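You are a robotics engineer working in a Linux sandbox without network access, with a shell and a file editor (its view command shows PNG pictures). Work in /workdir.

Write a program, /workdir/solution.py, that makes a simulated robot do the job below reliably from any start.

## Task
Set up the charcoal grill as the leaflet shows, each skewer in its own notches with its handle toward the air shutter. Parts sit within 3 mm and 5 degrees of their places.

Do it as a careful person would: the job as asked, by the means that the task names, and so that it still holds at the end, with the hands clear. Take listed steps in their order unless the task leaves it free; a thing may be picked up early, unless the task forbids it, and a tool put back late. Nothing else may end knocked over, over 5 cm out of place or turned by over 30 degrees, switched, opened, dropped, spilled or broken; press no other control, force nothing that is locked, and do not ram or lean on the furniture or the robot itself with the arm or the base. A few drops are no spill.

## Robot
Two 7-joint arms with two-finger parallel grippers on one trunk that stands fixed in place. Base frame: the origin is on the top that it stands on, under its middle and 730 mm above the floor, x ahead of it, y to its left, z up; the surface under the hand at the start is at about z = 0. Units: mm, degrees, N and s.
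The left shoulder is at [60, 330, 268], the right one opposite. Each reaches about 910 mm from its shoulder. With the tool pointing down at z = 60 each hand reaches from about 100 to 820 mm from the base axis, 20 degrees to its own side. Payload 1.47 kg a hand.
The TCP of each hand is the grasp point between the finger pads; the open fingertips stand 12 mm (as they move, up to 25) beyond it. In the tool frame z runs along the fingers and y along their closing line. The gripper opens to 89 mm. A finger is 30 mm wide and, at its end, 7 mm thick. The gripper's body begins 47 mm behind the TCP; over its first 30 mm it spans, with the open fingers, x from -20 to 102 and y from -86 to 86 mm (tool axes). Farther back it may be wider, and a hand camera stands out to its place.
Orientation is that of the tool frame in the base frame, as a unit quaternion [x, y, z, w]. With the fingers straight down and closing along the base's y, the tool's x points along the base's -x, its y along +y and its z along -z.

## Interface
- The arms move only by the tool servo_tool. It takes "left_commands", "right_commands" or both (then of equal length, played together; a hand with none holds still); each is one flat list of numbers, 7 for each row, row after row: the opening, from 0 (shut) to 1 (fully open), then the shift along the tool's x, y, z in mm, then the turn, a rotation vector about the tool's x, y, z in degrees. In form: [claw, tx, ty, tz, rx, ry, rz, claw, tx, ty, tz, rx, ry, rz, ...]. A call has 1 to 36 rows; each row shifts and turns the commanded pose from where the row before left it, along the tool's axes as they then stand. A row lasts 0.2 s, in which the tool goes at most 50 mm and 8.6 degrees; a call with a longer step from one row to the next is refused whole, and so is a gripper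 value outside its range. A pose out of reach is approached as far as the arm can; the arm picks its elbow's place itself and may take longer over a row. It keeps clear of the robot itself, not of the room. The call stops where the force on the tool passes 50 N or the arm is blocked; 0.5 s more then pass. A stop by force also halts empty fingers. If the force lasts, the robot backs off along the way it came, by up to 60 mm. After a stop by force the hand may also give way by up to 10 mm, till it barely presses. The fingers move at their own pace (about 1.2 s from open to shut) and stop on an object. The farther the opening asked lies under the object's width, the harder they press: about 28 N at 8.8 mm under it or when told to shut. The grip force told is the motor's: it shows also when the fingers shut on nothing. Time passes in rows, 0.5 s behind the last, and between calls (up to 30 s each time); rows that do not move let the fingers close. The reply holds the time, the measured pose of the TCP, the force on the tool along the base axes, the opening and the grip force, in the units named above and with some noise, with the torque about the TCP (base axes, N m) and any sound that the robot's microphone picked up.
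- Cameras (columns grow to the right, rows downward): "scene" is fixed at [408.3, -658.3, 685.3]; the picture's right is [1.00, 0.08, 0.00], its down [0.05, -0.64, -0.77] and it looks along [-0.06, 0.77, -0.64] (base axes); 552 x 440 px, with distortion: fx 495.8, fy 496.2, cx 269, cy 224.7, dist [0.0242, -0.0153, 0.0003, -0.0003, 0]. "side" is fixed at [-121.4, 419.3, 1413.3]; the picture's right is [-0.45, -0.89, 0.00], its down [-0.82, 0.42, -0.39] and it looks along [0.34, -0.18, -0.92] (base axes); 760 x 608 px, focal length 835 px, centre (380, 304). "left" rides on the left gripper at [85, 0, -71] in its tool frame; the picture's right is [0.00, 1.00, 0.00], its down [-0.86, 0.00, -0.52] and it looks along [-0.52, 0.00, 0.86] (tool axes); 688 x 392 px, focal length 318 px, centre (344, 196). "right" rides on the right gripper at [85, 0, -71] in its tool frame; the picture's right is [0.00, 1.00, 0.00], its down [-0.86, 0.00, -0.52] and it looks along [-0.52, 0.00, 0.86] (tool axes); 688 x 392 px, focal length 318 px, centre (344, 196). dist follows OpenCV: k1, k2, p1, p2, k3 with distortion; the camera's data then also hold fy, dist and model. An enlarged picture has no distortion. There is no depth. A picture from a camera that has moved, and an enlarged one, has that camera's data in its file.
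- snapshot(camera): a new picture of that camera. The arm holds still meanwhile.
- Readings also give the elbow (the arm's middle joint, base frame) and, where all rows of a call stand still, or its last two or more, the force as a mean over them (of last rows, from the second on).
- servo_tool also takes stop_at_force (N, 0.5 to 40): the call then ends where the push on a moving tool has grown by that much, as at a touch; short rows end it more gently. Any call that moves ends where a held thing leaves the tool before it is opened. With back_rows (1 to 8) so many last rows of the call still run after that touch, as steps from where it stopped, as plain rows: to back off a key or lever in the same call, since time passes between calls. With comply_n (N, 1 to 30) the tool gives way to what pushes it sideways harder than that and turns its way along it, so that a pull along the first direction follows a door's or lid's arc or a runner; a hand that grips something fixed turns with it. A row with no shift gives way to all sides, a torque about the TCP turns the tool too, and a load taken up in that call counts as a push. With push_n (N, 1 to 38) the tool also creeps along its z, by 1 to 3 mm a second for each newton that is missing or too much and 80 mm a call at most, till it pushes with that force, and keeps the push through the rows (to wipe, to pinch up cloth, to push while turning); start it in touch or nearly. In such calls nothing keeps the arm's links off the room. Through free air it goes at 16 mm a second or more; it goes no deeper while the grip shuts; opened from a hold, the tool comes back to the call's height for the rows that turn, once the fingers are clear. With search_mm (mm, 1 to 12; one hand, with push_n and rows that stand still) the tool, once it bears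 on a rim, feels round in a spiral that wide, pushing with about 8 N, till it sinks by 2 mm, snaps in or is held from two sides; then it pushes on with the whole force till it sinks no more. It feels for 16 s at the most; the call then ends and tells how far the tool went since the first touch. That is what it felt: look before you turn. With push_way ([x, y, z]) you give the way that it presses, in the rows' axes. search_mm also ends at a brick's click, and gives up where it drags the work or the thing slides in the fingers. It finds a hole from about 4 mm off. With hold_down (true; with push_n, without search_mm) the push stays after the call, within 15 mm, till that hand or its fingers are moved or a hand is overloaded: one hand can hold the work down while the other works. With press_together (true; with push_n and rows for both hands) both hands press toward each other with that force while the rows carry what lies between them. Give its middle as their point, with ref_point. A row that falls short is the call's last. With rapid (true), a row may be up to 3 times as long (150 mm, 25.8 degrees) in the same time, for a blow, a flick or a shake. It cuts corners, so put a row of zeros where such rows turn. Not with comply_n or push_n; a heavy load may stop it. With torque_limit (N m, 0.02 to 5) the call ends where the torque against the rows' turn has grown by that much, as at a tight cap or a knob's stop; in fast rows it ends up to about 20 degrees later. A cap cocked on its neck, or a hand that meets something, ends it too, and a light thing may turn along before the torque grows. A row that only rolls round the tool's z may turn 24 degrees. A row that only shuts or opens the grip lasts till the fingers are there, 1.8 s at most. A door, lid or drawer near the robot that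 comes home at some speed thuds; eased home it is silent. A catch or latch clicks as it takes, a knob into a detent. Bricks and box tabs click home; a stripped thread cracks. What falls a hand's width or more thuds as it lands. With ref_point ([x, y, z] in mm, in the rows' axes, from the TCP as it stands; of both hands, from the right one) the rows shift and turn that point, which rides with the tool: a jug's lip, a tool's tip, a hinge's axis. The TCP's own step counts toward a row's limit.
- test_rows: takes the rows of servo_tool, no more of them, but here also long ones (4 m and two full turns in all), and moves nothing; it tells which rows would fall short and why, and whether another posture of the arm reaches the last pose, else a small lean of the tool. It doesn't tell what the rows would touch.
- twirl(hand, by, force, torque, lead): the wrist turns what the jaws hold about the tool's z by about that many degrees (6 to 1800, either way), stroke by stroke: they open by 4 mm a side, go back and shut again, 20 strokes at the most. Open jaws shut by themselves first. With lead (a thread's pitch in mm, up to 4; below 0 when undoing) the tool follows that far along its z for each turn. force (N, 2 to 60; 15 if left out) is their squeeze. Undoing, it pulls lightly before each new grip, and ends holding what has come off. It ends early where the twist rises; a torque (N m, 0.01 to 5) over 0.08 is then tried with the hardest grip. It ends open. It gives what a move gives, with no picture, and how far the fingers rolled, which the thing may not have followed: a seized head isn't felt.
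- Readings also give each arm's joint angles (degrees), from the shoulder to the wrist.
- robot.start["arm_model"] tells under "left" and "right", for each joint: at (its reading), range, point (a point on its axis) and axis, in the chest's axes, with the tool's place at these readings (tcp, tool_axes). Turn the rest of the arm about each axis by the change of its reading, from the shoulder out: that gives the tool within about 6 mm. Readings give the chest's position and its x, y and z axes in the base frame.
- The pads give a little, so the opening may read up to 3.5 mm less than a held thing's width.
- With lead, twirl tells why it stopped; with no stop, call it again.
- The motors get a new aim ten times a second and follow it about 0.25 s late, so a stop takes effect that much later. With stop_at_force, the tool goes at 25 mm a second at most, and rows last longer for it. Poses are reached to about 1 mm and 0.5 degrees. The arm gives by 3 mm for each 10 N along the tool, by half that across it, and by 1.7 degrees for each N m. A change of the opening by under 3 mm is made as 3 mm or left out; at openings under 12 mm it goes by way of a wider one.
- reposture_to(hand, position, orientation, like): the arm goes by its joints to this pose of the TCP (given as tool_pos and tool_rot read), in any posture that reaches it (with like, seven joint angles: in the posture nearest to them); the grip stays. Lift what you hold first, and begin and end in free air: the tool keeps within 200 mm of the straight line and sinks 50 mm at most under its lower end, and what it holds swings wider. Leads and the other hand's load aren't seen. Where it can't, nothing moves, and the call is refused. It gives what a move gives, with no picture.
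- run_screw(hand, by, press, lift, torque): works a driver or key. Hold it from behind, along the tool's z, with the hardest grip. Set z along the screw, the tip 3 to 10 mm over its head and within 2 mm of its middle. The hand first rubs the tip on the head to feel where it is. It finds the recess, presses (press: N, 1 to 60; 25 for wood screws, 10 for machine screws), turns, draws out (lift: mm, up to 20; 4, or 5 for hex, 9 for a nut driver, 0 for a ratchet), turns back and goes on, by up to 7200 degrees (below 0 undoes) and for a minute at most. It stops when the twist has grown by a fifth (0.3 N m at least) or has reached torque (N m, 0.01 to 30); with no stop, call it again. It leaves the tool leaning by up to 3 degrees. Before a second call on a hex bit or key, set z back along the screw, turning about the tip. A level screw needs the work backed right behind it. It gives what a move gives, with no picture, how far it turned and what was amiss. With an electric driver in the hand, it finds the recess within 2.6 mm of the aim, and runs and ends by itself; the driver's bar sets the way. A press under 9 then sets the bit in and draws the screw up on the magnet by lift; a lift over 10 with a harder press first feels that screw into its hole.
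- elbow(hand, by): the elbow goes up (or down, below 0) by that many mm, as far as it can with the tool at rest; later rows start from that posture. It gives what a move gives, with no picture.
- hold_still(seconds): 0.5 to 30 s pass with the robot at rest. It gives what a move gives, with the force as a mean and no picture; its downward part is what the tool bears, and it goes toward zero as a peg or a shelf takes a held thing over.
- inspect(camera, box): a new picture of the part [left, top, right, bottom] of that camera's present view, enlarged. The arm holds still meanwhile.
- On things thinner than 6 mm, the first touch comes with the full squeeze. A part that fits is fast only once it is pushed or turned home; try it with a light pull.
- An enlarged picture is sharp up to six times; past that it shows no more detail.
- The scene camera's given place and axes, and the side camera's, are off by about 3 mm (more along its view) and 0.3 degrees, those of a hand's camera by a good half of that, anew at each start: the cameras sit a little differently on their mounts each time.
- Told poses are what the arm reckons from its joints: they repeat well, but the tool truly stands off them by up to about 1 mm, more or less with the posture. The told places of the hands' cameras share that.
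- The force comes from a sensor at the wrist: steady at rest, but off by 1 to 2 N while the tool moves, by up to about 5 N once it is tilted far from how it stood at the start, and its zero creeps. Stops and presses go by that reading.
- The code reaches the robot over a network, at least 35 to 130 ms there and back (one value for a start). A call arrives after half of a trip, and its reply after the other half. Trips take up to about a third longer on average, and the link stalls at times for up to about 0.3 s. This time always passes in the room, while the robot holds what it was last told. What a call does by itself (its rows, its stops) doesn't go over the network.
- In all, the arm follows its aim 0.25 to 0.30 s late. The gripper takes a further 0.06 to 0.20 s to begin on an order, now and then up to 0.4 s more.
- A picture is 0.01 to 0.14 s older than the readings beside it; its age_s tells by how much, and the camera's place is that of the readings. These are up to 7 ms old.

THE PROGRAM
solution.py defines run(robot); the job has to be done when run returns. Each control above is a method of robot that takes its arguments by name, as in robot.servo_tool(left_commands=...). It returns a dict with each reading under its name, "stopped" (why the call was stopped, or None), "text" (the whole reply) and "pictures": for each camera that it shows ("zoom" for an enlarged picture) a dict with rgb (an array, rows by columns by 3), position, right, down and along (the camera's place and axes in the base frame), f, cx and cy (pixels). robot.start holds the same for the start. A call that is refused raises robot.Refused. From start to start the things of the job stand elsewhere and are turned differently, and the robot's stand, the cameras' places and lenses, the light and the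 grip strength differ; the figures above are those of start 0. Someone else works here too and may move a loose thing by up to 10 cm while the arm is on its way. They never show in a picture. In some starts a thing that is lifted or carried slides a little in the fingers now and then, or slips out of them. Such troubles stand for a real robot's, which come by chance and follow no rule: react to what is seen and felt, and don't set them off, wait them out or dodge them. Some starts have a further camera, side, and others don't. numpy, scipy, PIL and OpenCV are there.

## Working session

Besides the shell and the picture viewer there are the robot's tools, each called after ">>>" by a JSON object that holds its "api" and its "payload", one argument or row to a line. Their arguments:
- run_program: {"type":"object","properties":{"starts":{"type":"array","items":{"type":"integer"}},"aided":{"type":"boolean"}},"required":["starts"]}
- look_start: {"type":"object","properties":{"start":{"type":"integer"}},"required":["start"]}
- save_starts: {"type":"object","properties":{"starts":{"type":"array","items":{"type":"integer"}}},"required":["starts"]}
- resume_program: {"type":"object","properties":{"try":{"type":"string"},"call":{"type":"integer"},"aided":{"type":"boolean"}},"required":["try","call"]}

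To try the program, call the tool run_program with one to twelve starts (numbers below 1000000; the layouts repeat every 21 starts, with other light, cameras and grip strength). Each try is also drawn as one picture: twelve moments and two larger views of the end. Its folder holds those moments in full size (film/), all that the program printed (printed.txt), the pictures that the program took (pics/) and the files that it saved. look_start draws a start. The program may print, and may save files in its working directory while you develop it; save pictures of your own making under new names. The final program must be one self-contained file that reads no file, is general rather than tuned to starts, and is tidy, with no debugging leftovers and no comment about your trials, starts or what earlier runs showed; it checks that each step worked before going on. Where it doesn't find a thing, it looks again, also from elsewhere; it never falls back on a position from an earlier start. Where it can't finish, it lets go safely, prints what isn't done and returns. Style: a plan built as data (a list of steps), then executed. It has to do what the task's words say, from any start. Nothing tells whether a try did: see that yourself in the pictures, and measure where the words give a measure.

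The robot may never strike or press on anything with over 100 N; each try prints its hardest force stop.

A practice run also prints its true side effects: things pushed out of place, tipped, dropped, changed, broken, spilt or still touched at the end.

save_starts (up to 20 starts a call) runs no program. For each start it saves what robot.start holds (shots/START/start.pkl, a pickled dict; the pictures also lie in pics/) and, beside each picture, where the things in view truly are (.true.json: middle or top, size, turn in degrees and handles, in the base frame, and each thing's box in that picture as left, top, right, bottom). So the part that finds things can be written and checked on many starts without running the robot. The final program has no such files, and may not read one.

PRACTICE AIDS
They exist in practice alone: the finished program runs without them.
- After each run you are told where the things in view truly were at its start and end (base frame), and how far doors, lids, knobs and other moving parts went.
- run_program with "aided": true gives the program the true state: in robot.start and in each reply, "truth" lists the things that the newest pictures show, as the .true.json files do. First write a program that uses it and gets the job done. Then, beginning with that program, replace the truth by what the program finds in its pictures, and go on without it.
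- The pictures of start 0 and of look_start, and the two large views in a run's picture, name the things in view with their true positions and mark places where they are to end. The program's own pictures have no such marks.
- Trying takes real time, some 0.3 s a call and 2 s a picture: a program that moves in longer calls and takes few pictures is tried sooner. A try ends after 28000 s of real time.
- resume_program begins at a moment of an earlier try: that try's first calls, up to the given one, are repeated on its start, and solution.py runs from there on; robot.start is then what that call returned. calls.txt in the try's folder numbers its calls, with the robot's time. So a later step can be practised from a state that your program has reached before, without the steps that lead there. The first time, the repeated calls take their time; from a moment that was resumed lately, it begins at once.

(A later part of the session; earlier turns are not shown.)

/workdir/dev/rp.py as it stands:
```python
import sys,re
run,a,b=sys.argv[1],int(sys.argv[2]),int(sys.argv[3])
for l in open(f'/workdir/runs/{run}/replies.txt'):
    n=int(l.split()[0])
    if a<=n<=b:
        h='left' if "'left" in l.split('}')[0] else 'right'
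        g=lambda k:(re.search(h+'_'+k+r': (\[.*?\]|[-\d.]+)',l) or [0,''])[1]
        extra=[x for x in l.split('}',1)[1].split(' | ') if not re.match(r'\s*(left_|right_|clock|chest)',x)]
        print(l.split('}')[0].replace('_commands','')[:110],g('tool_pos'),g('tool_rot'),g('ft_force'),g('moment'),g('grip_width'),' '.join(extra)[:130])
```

View /workdir/runs/031_start11/film.png

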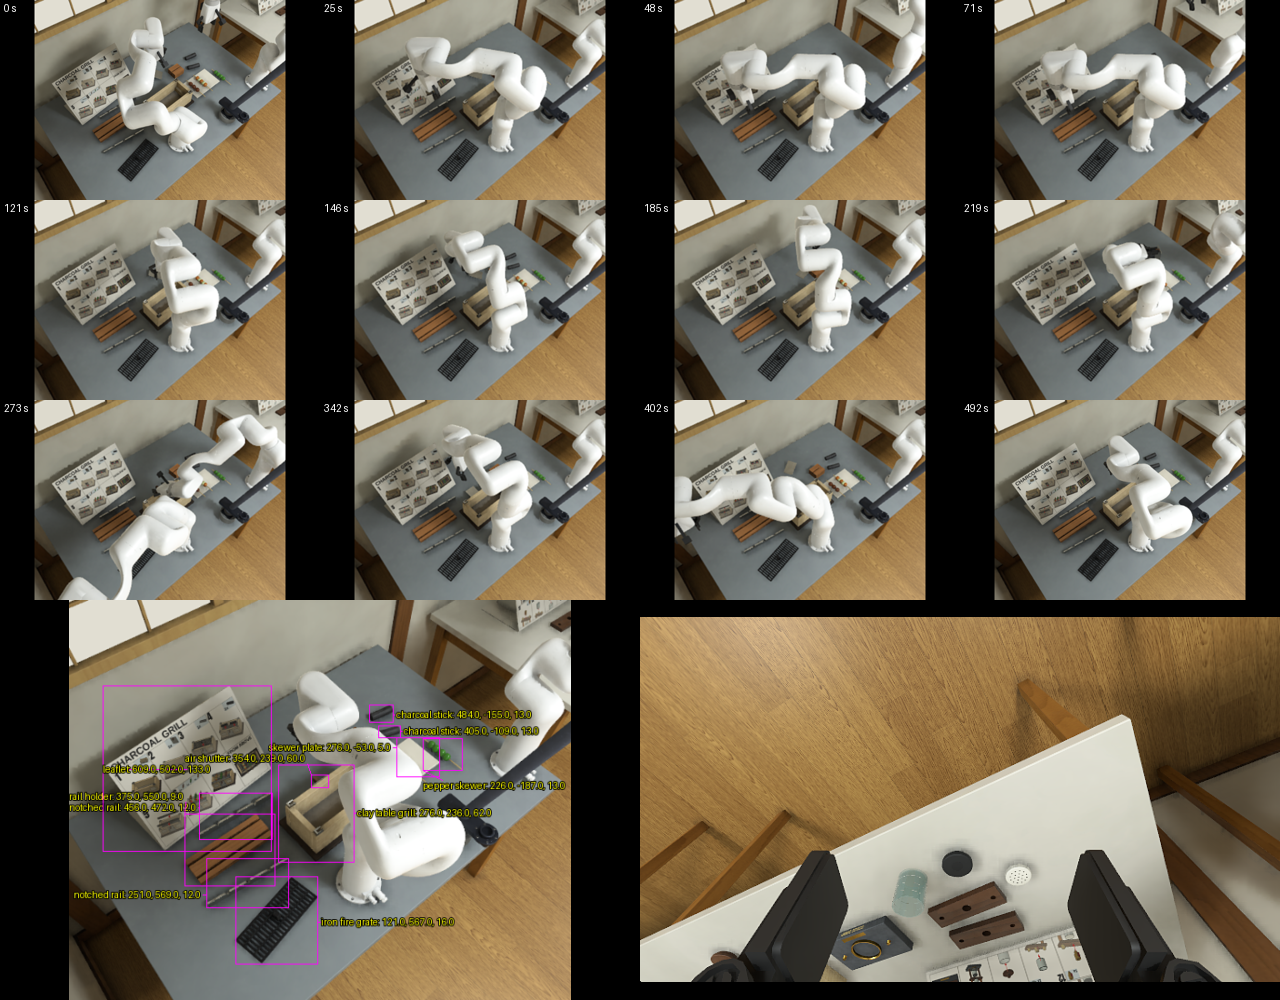

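```bash
cd /workdir; dev/py dev/ov.py 031_start11 118 121 134 137 240 158; cp v/a.png v/a1.png; python3 dev/rp.py 031_start11 116 141
```

```text
116 servo_tool {'right': (1, [0.93, 0.0, 0.0, 0.0, 0.0, 0.0, 0.0]) [286.9, -71.7, 364.7] [0.777, 0.495, 0.329, -0.21] [-0.8, 0.0, 0.1] [-0.01, -0.09, -0.08] 82.7 right joints allow a turn about the tool's z of: [240.0, -200.0]
117 hold_still {'seconds': 0.7 [286.9, -71.7, 364.8] [0.777, 0.495, 0.329, -0.21] [-0.6, 0.1, -0.1] [-0.01, -0.08, -0.07] 82.7 
119 servo_tool {'right': (12, [0.93, -0.09, -0.01, 3.74, 0.0, -0.0, -0.0]), 'stop_at_force': 5 [300.4, -43.7, 332.5] [0.777, 0.495, 0.328, -0.21] [-0.6, 0.1, -0.1] [-0.01, -0.08, -0.07] 82.7 right joints allow a turn about the tool's z of: [240.0, -200.0]
120 hold_still {'seconds': 0.7 [300.3, -43.7, 332.6] [0.777, 0.495, 0.328, -0.209] [-0.7, -0.2, 0.1] [0.01, -0.09, -0.07] 82.7 
122 servo_tool {'right': (10, [0.93, -0.15, -0.06, 3.83, 0.0, 0.14, 0.01]), 'stop_at_force': 5 [310.3, -19.6, 305.4] [0.774, 0.492, 0.334, -0.216] [-0.7, -0.2, -0.2] [0.04, -0.09, -0.06] 82.7 right joints allow a turn about the tool's z of: [240.0, -200.0]
123 servo_tool {'right': (1, [0.0, 0.0, 0.0, 0.0, 0.0, 0.0, 0.0]) [310.4, -19.7, 305.2] [0.774, 0.491, 0.338, -0.216] [1.1, -1.2, 1.5] [0.05, -0.04, -0.02] 64.0 right joints allow a turn about the tool's z of: [240.0, -200.0]
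124 hold_still {'seconds': 0.5 [310.4, -19.7, 305.3] [0.773, 0.491, 0.339, -0.216] [1.4, -1.9, 1.8] [0.06, -0.14, 0.01] 64.0 
125 hold_still {'seconds': 0.5 [310.4, -19.7, 305.3] [0.773, 0.491, 0.338, -0.216] [1.4, -1.6, 1.9] [0.02, -0.2, -0.06] 64.0 
126 servo_tool {'left': (1, [0.38, 0.0, 0.0, 0.0, 0.0, 0.0, 0.0]) [327.2, 15.4, 295.9] [0.617, 0.396, -0.573, 0.366] [-0.1, 0.1, 0.6] [0.06, -0.08, -0.01] 33.5 left joints allow a turn about the tool's z of: [210.0, -130.0]
127 servo_tool {'left': (9, [0.38, -0.0, -0.0, -10.0, 0.0, 0.0, 0.0]) [364.8, 96.7, 302.4] [0.618, 0.395, -0.574, 0.364] [-0.1, -0.4, 0.5] [0.04, -0.08, -0.04] 33.5 left joints allow a turn about the tool's z of: [210.0, -130.0]
128 servo_tool {'left': (1, [1.0, 0.0, 0.0, 0.0, 0.0, 0.0, 0.0]) [365.0, 96.9, 302.3] [0.618, 0.395, -0.574, 0.364] [-0.2, -0.2, 0.6] [0.05, -0.08, -0.01] 88.9 left joints allow a turn about the tool's z of: [210.0, -130.0]
129 reposture_to {'hand': 'left' [439.6, 590.1, 280.6] [0.608, 0.702, -0.217, 0.301] [-0.6, 0.1, 0.3] [0.0, -0.09, 0.04] 88.9 
130 reposture_to {'hand': 'left' [-97.1, 910.3, 355.3] [0.283, 0.959, 0.0, 0.001] [-0.3, -0.2, 0.2] [0.03, -0.04, 0.0] 88.9 
131 reposture_to {'hand': 'right' [306.1, 116.6, 291.3] [0.918, 0.336, 0.18, -0.11] [-0.1, -0.1, -1.2] [0.01, -0.02, 0.0] 64.0 
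132 reposture_to {'hand': 'right' [350.1, 240.2, 253.2] [0.933, 0.019, 0.359, -0.004] [-0.7, -0.3, -1.4] [0.02, -0.07, 0.01] 64.0 
133 hold_still {'seconds': 0.7 [350.0, 239.8, 253.3] [0.933, 0.02, 0.358, -0.005] [-0.6, -0.2, -1.3] [0.02, -0.06, 0.01] 64.0 
135 servo_tool {'right': (19, [0.0, -3.35, 0.03, 3.4, 0.0, 0.33, 0.01]), 'stop_at_force': 8 [345.9, 239.5, 162.9] [0.912, 0.017, 0.409, -0.008] [-0.6, -0.1, -1.3] [0.0, -0.03, 0.0] 64.0 right joints allow a turn about the tool's z of: [60.0, -290.0]
136 hold_still {'seconds': 0.7 [345.9, 239.6, 163.1] [0.912, 0.017, 0.409, -0.008] [-0.7, -0.1, -1.2] [-0.01, -0.04, 0.0] 64.0 
138 servo_tool {'right': (2, [0.0, -4.32, 0.51, -0.68, -0.01, -0.01, -0.07]), 'stop_at_force': 8 [339.0, 238.1, 157.8] [0.912, 0.017, 0.409, -0.008] [-0.6, -0.2, -1.2] [0.02, -0.03, 0.01] 64.0 right joints allow a turn about the tool's z of: [60.0, -290.0]
139 servo_tool {'right': (20, [0.0, -0.88, -0.01, 0.8, -0.0, -0.0, -0.01]), 'stop_at_force': 4 [338.9, 238.5, 156.0] [0.912, 0.018, 0.409, -0.008] [-0.5, -0.1, 0.5] [-0.06, -0.04, 0.0] 64.0 right joints allow a turn about the tool's z of: [60.0, -290.0] stopped in row 5 (right hand): the force on the tool changed by as
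140 servo_tool {'right': (19, [0.0, -0.85, 0.01, 0.78, -0.0, -0.0, -0.0]), 'stop_at_force': 4 [338.9, 238.5, 155.9] [0.912, 0.018, 0.409, -0.008] [-0.6, -0.1, 0.7] [-0.05, -0.07, 0.01] 64.0 right joints allow a turn about the tool's z of: [60.0, -290.0] stopped in row 4 (right hand): the force on the tool changed by as
141 servo_tool {'right': (3, [0.0, 0.0, 0.0, 0.0, 0.0, 0.0, 0.0]), 'push_n': 4, 'search_mm': 3, 'push_way': [- [344.5, 241.0, 127.9] [0.912, 0.015, 0.409, -0.018] [1.0, 0.2, -0.3] [-0.02, -0.06, 0.07] 64.0 right joints allow a turn about the tool's z of: [60.0, -290.0] the right tool went since the first touch: [5.6, 2.6, -28.0] stopp
```

View /workdir/v/a1.png

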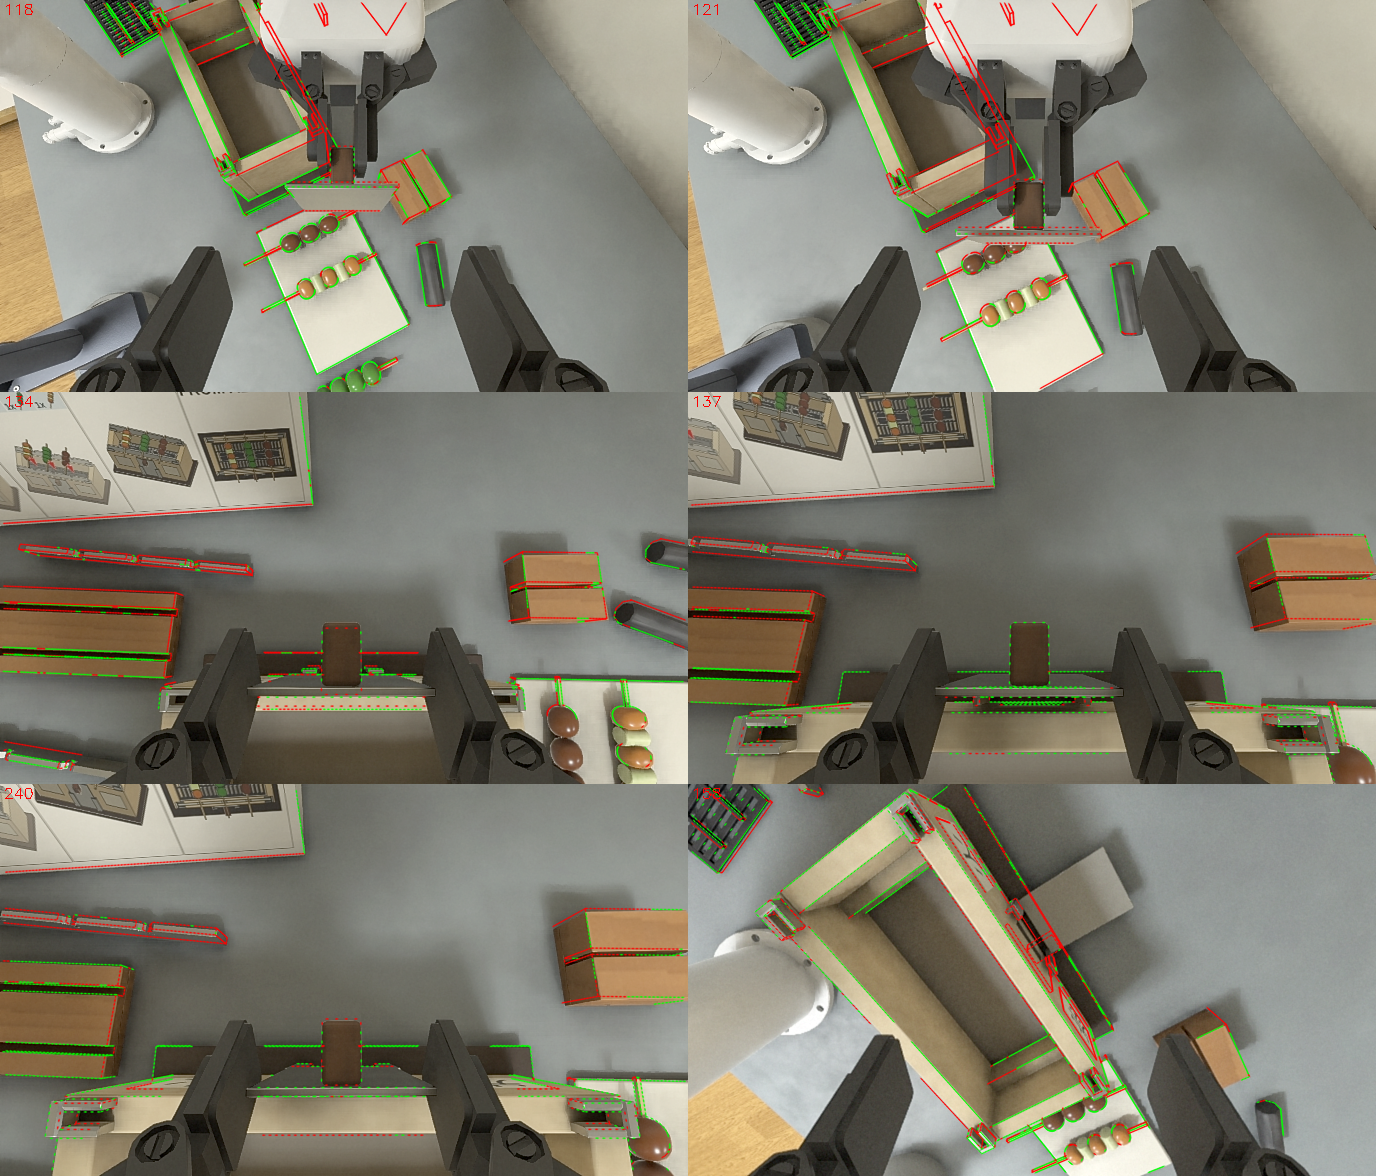

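```bash
cd /workdir; ls; wc -l src/*; cat src/h_job.py
```

```text
dev
pics
runs
shots
solution.py
src
start0
v
  122 src/a_geometry.py
  116 src/b_shapes.py
  120 src/c_arm.py
  188 src/c_things.py
  261 src/d_search.py
  190 src/d_vision.py
  223 src/f_body.py
  157 src/g_scene.py
  385 src/h_job.py
 1762 total


# ---------------------------------------------------------------- the job

@dataclass(eq=False)
class Step:
    name: str
    kind: Kind
    place: np.ndarray       # in the grill's frame
    entry: float            # how high above its place the part first comes near the grill
    drop: float = 0.0       # how far it slides down its guides by itself
    snug: bool = False      # it goes into a slot, which may have to be felt for
    aside: float = 0.0      # how far in front of its place it comes down, to pass the top of the wall


SCENE = [('grill', GRILL, None), ('leaflet', LEAFLET, None), ('rail holder', HOLDER, None), ('shutter stand', STAND, None),
         ('plate', PLATE, None), ('grate', GRATE, None), ('pepper skewer', PEPPER, PLATE), ('chicken skewer', CHICKEN, PLATE),
         ('meatball skewer', MEATBALL, PLATE), ('rail', RAIL, HOLDER), ('rail', RAIL, HOLDER),
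         ('charcoal stick', CHARCOAL, PLATE), ('charcoal stick', CHARCOAL, PLATE), ('air shutter', SHUTTER, PLATE)]

PLAN = [
    Step('air shutter into its guides', SHUTTER, pose((0, -70, 14)), entry=48, drop=29, snug=True, aside=7),
    Step('grate onto the ledges', GRATE, pose((0, 0, 66)), entry=46.2, snug=True),
    Step('first charcoal stick onto the grate', CHARCOAL, pose((-61.2, 0, 85), z=90), entry=6),
    Step('second charcoal stick onto the grate', CHARCOAL, pose((61.2, 0, 85), z=90), entry=6),
    Step('back rail into its brackets', RAIL, pose((0, 58.5, 112.2)), entry=10.4, snug=True),
    Step('front rail into its brackets', RAIL, pose((0, -58.5, 112.2)), entry=10.4, snug=True),
    Step('chicken skewer into the left notches', CHICKEN, pose((-65, 0, 130)), entry=8),
    Step('pepper skewer into the middle notches', PEPPER, pose((0, 0, 130)), entry=8),
    Step('meatball skewer into the right notches', MEATBALL, pose((65, 0, 130)), entry=8),
]
CARRY = 160         # the height at which a part's lowest point travels
TRIES = 12          # for each step
GUARD = 8           # N; a way down through free air ends at this push


def lift(kind, T):
    """How far a thing is raised from a pose before it travels."""
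    return max(CARRY - apply(T, kind.shape.points)[:, 2].min(), 90)


class Job:
    def __init__(self, robot):
        self.body = Body(robot)
        self.eyes = Eyes(self.body)
        self.things = self.body.things
        self.parts = {}                 # the part that each step has put into the grill
        self.setbacks = Counter()       # of the hands and the grasps, in the present step

    @property
    def grill(self):
        return self.things[0]

    def places(self, step):
        """The poses in which a step's part may be let go."""
        return [raised(self.grill.pose @ step.place @ twin, step.drop) for twin in step.kind.twins]

    # -- choosing

    def costs(self, hand, thing, poses, grasps):
        """How awkward each grasp is (inf: impossible) on the thing in each of the poses, and on the way up from them."""
        body, other = self.body, self.body.other(hand)
        tools = np.array([T @ grasp.tool for T in poses for grasp in grasps])
        opening = hand.opening if hand.load else max(grasp.opening for grasp in grasps)
        joints, costs = hand.arm.solve(tools)
        for share in (0, 0.5, 1):
            rows = np.flatnonzero(costs < np.inf)
            if len(rows) == 0:
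                break
            joints[rows], strains = hand.arm.solve(raised(tools[rows], share * lift(thing.kind, poses[0])), joints[rows])
            gaps = body.gaps(hand, joints[rows], opening, body.parking(other), [thing]).T
            tight = np.where((gaps > [0.5, 0, 28]).all(1), ((np.maximum([6, 0, 70] - gaps, 0) / [3, 1, 15]) ** 2).sum(1), np.inf)
            costs[rows] = np.maximum(costs[rows], strains + tight)
        habits = [grasp.cost / 2 + self.setbacks[hand] + self.setbacks[grasp] for grasp in grasps]
        return costs.reshape(len(poses), len(grasps)) + habits

    def put_costs(self, hand, thing, step, grasps):
        """How awkward it is to bring a thing to its place once the hand holds it by each of the grasps."""
        costs = self.costs(hand, thing, self.places(step), grasps).min(0)
        for i, grasp in enumerate(grasps):
            if grasp.successors:
                costs[i] = min(self.put_costs(self.body.other(hand), thing, step, grasp.successors).min(), ASIDE / 2)
        return costs

    def choose(self, thing, step):
        """The hand and the grasp for a thing, and a spot to lay it on first if it cannot go straight to its place."""
        hands = self.body.hands
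        grasps = [grasp for grasp in thing.kind.grasps if (thing.pose @ grasp.tool)[2, 2] < -0.3]
        if not grasps:
            raise Trouble(f'the {thing.name} lies on a side that gives no hold')
        picks = np.array([self.costs(hand, thing, [thing.pose], grasps)[0] for hand in hands])
        puts = np.array([self.put_costs(hand, thing, step, grasps) for hand in hands])
        totals = picks + puts
        h, g = np.unravel_index(totals.argmin(), totals.shape)
        note('choose', thing.name, hands[h].name, g, 0, 'cost', totals.min().round(1), 'pick', picks.min(1).round(1), 'put', puts.min(1).round(1))  #D
        direct = hands[h], grasps[g], None
        if totals.min() < min(picks.min() + puts.min() + 5, ASIDE):
            return direct
        if picks.min() + puts.min() == np.inf:
            raise Trouble(f'no hand can get at the {thing.name} or at its place')
        useful = np.unique(np.r_[np.argsort(picks.min(0))[:3], np.argsort(puts.min(0))[:3]])
        for spots in np.array_split(self.free_spots(thing, grasps[picks.min(0).argmin()]), 4):
            there = np.array([self.costs(hand, thing, spots, [grasps[i] for i in useful]) for hand in hands])
            bring, fetch = there + picks[:, None, useful], (there + puts[:, None, useful]).min((0, 2))
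            both = bring + np.where(fetch < totals.min() - 4, fetch, np.inf)[:, None]
            if both.min() < 2 * (picks.min() + puts.min()) + 8:
                h, s, g = np.unravel_index(both.argmin(), both.shape)
                note('stage', hands[h].name, useful[g], spots[s][:3, 3], both.min())  #D
                return hands[h], grasps[useful[g]], spots[s]
        if totals.min() == np.inf:
            raise Trouble(f'there is no way to bring the {thing.name} to its place')
        return direct

    def free_spots(self, thing, grasp):
        """Poses in which the thing could be laid on the table by a grasp, those with the most room about them first."""
        eyes, side = self.eyes, min(thing.kind.sides, key=lambda side: (side @ grasp.tool)[2, 2])
        grid = [(x, y, 0) for x in range(180, 620, 40) for y in np.arange(eyes.low[1] + 130, eyes.high[1] - 130, 40)]
        spots = np.array([pose(at, z=yaw) @ side for at in grid for yaw in range(0, 360, 30)])
        obstacles = solids(eyes.others(thing)) + [TRUNK] + [hand.arm.column for hand in self.body.hands]
        room = clearance(obstacles, apply(spots, thing.kind.shape.faces[:60]), enough=70.0)
        merit = room - np.abs(spots[:, 1, 3]) / 8 - np.abs(spots[:, 0, 3] - 400) / 8 + np.random.default_rng(0).uniform(0, 30, len(room))
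        return spots[room > 20][np.argsort(-merit[room > 20])][:240]

    def easiest(self, hand, poses):
        """Which of the poses the hand can best bring its load to."""
        costs = self.costs(hand, hand.load, poses, [hand.grasp])[:, 0] + [norm(offset(hand.load.pose, T)) / 180 for T in poses]
        if costs.min() == np.inf:
            raise Trouble(f'the {hand.name} hand cannot bring the {hand.load.name} there')
        return poses[costs.argmin()]

    # -- handling

    def hover(self, hand, tool, height):
        """Travels to a height above a pose of the tool, in the posture that leads straight down to it."""
        above = raised(tool, height)
        self.body.park(self.body.other(hand))
        self.body.travel(hand, above, hand.arm.solve(above, hand.arm.solve(tool)[0])[0][0])

    def pick(self, hand, thing, grasp):
        body, eyes, height = self.body, self.eyes, lift(thing.kind, thing.pose)
        self.hover(hand, thing.pose @ grasp.tool, height)
        planned = thing.pose
        eyes.review([eyes.picture(hand)])
        note('from above', offset(planned, thing.pose))  #D
        if norm(offset(planned, thing.pose)[:3]) > 6 or self.costs(hand, thing, [thing.pose], [grasp])[0, 0] == np.inf:
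            raise Trouble(f'the {thing.name} or something beside it has been moved')
        body.set_fingers(hand, grasp.opening)
        body.move(hand, raised(thing.pose @ grasp.tool, 45), 5, stop_at_force=GUARD)
        T, sureness, _ = eyes.check(thing, [eyes.picture(hand)], 1.5)
        note('before grasp', offset(thing.pose, T), sureness)  #D
        if sureness < FAINT or norm(T[:3, 3] - thing.pose[:3, 3]) > 6:
            raise Trouble(f'the {thing.name} has been moved')
        thing.pose = T
        body.adjust(hand, raised(T @ grasp.tool, 40))
        if body.follow(hand, [T @ grasp.tool], 4, stop_at_force=5) and hand.tool[2, 3] > (T @ grasp.tool)[2, 3] + 3:
            raise Trouble(f'the fingers met something beside the {thing.name}')
        note('at grasp', offset(T @ grasp.tool, hand.tool))  #D
        self.take(hand, thing, grasp)
        body.move(hand, raised(hand.tool, 45), 5 if grasp.shut else 8)
        self.see_load(hand, eyes.picture(hand))
        self.rise(hand)

    def take(self, hand, thing, grasp):
        """Shuts the fingers on a thing. A soft one gets them anew, a little narrower, until they just hold it."""
        asked = grasp.shut
        for _ in range(3):
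            self.body.set_fingers(hand, asked)
            squeeze = self.body.mean_squeeze(hand)
            if hand.pinches(grasp, squeeze):
                hand.load, hand.grasp, hand.grip = thing, grasp, inv(grasp.tool)
                return
            if not asked:
                break
            self.body.set_fingers(hand, grasp.opening)
            asked -= (1.3 - squeeze) / 0.7
        raise Trouble(f'the fingers missed the {thing.name}')

    def see_load(self, hand, picture):
        """Measures how the thing sits in the fingers; they let it shift only in the plane of their pads."""
        thing, pads = hand.load, hand.tool @ pose((fingertip(hand.grasp.width) - 8) * Z)

        def fitted(x, z, doubt):
            T = pads @ pose((x, 0, z)) @ inv(pads) @ hand.tool @ inv(hand.grasp.tool)
            return measure(thing.kind.shape, T, [picture], (doubt, 0.3, doubt, 0.3, 1.5 * doubt, 0.3), self.eyes.others(thing), pads)

        T, sureness, _ = fitted(0, 0, 1.5)
        rival = max(fitted(x, z, 5)[1] for x in (0, 13, -13) for z in (0, 13))
        note('in hand', offset(hand.grasp.tool, inv(T) @ hand.tool)[[0, 2, 4]], sureness, rival, hand.force)  #D
        if rival > 1.6 * sureness + 0.02 or sureness < FAINT / 2:
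            raise Trouble(f'the {thing.name} has slid in the fingers')
        thing.pose, hand.grip = T, inv(hand.tool) @ T

    def hand_over(self, giver, step):
        """Passes the load to the other hand, in the air before the trunk. Returns that hand."""
        body, thing, taker, grasps = self.body, giver.load, self.body.other(giver), giver.grasp.successors
        mine, theirs = giver.grasp.tool[:3], grasps[0].tool[:3]
        across, up = unit(mine[:, 2] - theirs[:, 2]) * taker.side, unit(-mine[:, 2] - theirs[:, 2])
        between = inv(frame((mine[:, 3] + theirs[:, 3]) / 2, np.cross(across, up), across, up))
        spots = [pose((x, y, 300), x=roll, z=yaw) @ between for x in (320, 420) for y in (-60, 0, 60) for roll in (-20, 0, 20) for yaw in (-25, 0, 25)]
        costs = self.costs(giver, thing, spots, [giver.grasp]) + self.costs(taker, thing, spots, grasps)
        costs += np.minimum(self.put_costs(taker, thing, step, grasps), ASIDE)
        s, g = np.unravel_index(costs.argmin(), costs.shape)
        note('meeting', spots[s][:3, 3], heading(spots[s][:, 0]), g, costs.min())  #D
        body.travel(giver, spots[s] @ inv(giver.grip))
        body.travel(taker, thing.pose @ grasps[g].tool @ pose(-85 * Z))
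        try:
            body.set_fingers(taker, grasps[g].opening + 8)
            for back in (40, 0):
                T, sureness, _ = measure(thing.kind.shape, thing.pose, [self.eyes.picture(taker)], (3, 2, 1.5, 1, 2, 1), (), thing.pose)
                note('to take', offset(thing.pose, T), sureness)  #D
                if sureness < FAINT:
                    raise Trouble(f'the {thing.name} has slid in the fingers')
                body.move(taker, T @ grasps[g].tool @ pose(-back * Z), 4, stop_at_force=5)
            self.take(taker, thing, grasps[g])
        finally:
            leaver = giver if taker.load else taker
            leaver.load = None
            body.set_fingers(leaver, min(leaver.opening + 20, FULL_OPENING))
            body.follow(leaver, [leaver.tool @ pose(-90 * Z)], 10)
            body.set_fingers(leaver, FULL_OPENING)
        return taker

    def lower(self, hand, goal, entry, snug=False):
        """Lowers the load gently from just above the entry to the goal. Tells whether it got there."""
        tool = goal @ inv(hand.grip)
        self.body.move(hand, raised(tool, entry + 3), 5, stop_at_force=GUARD)
        self.body.adjust(hand, raised(tool, entry + 3))
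        note('entry', offset(raised(goal, entry + 3), hand.load.pose), hand.force, hand.moment)  #D
        for feeling in (False, False, True, True) if snug else (False, False):
            if feeling:
                self.body.feel_down(hand)
            else:
                self.body.follow(hand, [raised(tool, -1.5)], 1.2, stop_at_force=4)
            note('felt' if feeling else 'lowered', offset(goal, hand.load.pose), hand.force, hand.moment)  #D
            if hand.load.pose[2, 3] < goal[2, 3] + (2.5 if snug else 4):
                return True
        return False

    def rise(self, hand):
        """Lifts the load straight up to where it can travel."""
        self.body.move(hand, raised(hand.tool, max(CARRY - apply(hand.load.pose, hand.load.kind.shape.points)[:, 2].min(), 0)), 10)

    def withdraw(self, hand):
        """Lets go and takes the hand straight up into free air."""
        hand.load = None
        self.body.set_fingers(hand, min(max(hand.opening + 12, hand.asked), FULL_OPENING))
        self.body.follow(hand, [raised(hand.tool, max(CARRY + 25 - hand.tool[2, 3], 45))], 10)
        self.body.set_fingers(hand, FULL_OPENING)

    def over_grill(self, hand, step, wary):
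        """Brings the load over its place, measuring the grip and the grill. Returns the place; if wary, only if the grill shows there."""
        place, pictures = inv(self.grill.pose) @ self.easiest(hand, self.places(step)), []

        def tool():
            return self.grill.pose @ pose(-step.aside * Y) @ place @ inv(hand.grip)

        self.hover(hand, tool(), lift(step.kind, place))
        for height in (None, step.entry - step.drop + 8):
            if height:
                self.body.move(hand, raised(tool(), height), 5, stop_at_force=GUARD)
            pictures.append(self.eyes.picture(hand))
            self.see_load(hand, pictures[-1])
            T, sureness, _ = self.eyes.check(self.grill, pictures, 1.5)
            note('grill', offset(self.grill.pose, T), sureness)  #D
            if sureness > FAINT:
                self.eyes.shift(self.grill, T)
            elif wary:
                return None
        return self.grill.pose @ place

    def insert(self, hand, step):
        thing = hand.load
        for first in (True, False):
            goal = self.over_grill(hand, step, wary=first)
            if goal is not None and self.lower(hand, goal, step.entry - step.drop, step.snug):
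                thing.pose, thing.seated, self.parts[step] = raised(goal, -step.drop), True, thing
                return self.withdraw(hand)
            self.rise(hand)
            if first:
                self.eyes.locate(self.grill)
        raise Trouble(f'the {thing.name} does not go in')

    def lay_down(self, hand, spot):
        self.hover(hand, spot @ inv(hand.grip), lift(hand.load.kind, spot))
        self.eyes.review([self.eyes.picture(hand)])
        if clearance(solids(self.eyes.others(hand.load)), apply(spot, hand.load.kind.shape.points)[None])[0] < 8:
            raise Trouble(f'the spot for the {hand.load.name} is no longer free')
        tool = spot @ inv(hand.grip)
        if not self.body.follow(hand, [raised(tool, 25)], 5, stop_at_force=4):
            self.body.follow(hand, [raised(tool, -3)], 1.5, stop_at_force=4)
        note('laid', offset(spot, hand.load.pose))  #D
        hand.load.pose = spot
        self.withdraw(hand)

    def clear_hands(self):
        """Lays what the hands hold on a free spot, or as a last resort right below, and takes them up into free air."""
        for hand in self.body.hands:
            for skip in range(4):
                with suppress(Trouble):
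                    if hand.load:
                        self.rise(hand)
                        self.lay_down(hand, self.easiest(hand, self.free_spots(hand.load, hand.grasp)[skip::4]))
            with suppress(Trouble):
                if hand.load:
                    self.body.follow(hand, [raised(hand.tool, -hand.tool[2, 3])], 4, stop_at_force=5)
            if hand.asked < FULL_OPENING:
                self.withdraw(hand)

    # -- carrying out the plan

    def astray(self, step, pictures, missed):
        """Whether the pictures surely show a step's part out of its place; with missed, also if they show the place without it."""
        thing = self.parts[step]
        T, sureness, share = measure(thing.kind.shape, thing.pose, pictures, (2, 2, 2, 1, 1, 1), self.eyes.others(thing))
        if sureness < FAINT and share > 0.4:
            loose = replace(thing, fallen=True)
            T, sureness = self.eyes.sightings(loose, pictures, 60)[0]
        error = offset(thing.pose, T)
        note('PLACED' if step is list(self.parts)[-1] else '  still', step.name, error, sureness, share)  #D
        displaced = norm(error[:3]) > (4.5 if step.snug else 2.4) or norm(error[3:]) > 4
        return displaced and sureness > SURE or missed and share > 0.4 and (displaced or sureness < FAINT / 2)

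    def verify(self, step, fresh):
        """Looks at the part of a step, and again if in doubt; out of its place, it counts as not done. Returns the pictures."""
        eyes, thing, pictures = self.eyes, self.parts[step], []
        for distance in (280, 230):
            pictures += eyes.look(eyes.nearest_hand(thing.middle), thing.middle, distance, besides=pictures)
            T, sureness, _ = eyes.check(self.grill, pictures)
            if sureness > 1.3 * FAINT:
                eyes.shift(self.grill, T)
            else:
                eyes.locate(self.grill)
                pictures = eyes.look(eyes.nearest_hand(thing.middle), thing.middle, distance)
            if not self.astray(step, pictures, fresh):
                return pictures
        print(f'{step.name}: the {thing.name} is not in its place')
        del self.parts[step]
        thing.seated, thing.fallen = False, True
        return pictures

    def attempt(self, step):
        """One try at a step: its part is put in its place, or else laid out so that the next try can do that."""
        loose = [thing for thing in self.things if thing.kind is step.kind and not thing.seated]
        thing = min(loose, key=lambda thing: norm(thing.middle - self.grill.middle))
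        self.eyes.locate(thing)
        hand, grasp, spot = self.choose(thing, step)
        try:
            self.pick(hand, thing, grasp)
            if spot is not None:
                return self.lay_down(hand, spot)
            self.insert(self.hand_over(hand, step) if grasp.successors else hand, step)
        except Trouble:
            self.setbacks.update([hand, grasp])
            thing.fallen = True
            raise
        pictures = self.verify(step, fresh=True)
        for earlier in [earlier for earlier in self.parts if earlier is not step and self.astray(earlier, pictures, False)]:
            self.verify(earlier, fresh=False)

    def carry_out(self, plan):
        tries = Counter()
        while (step := next((step for step in plan if step not in self.parts), None)) and tries[step] < TRIES:
            if not tries[step]:
                self.setbacks.clear()
            try:
                self.attempt(step)
                tries[step] += 1
            except Trouble as trouble:
                tries[step] += trouble.tries
                print(f'{step.name}: {trouble}')
                note('TROUBLE', trouble)  #D
                self.clear_hands()


def run(robot):
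    job = Job(robot)
    try:
        job.eyes.survey(SCENE)
        job.eyes.locate(job.grill)
        job.carry_out(PLAN)
    except Trouble as trouble:
        print(trouble)
    job.clear_hands()
    missing = [step.name for step in PLAN if step not in job.parts]
    print('Not done: ' + '; '.join(missing) if missing else 'The grill is set up.')
```

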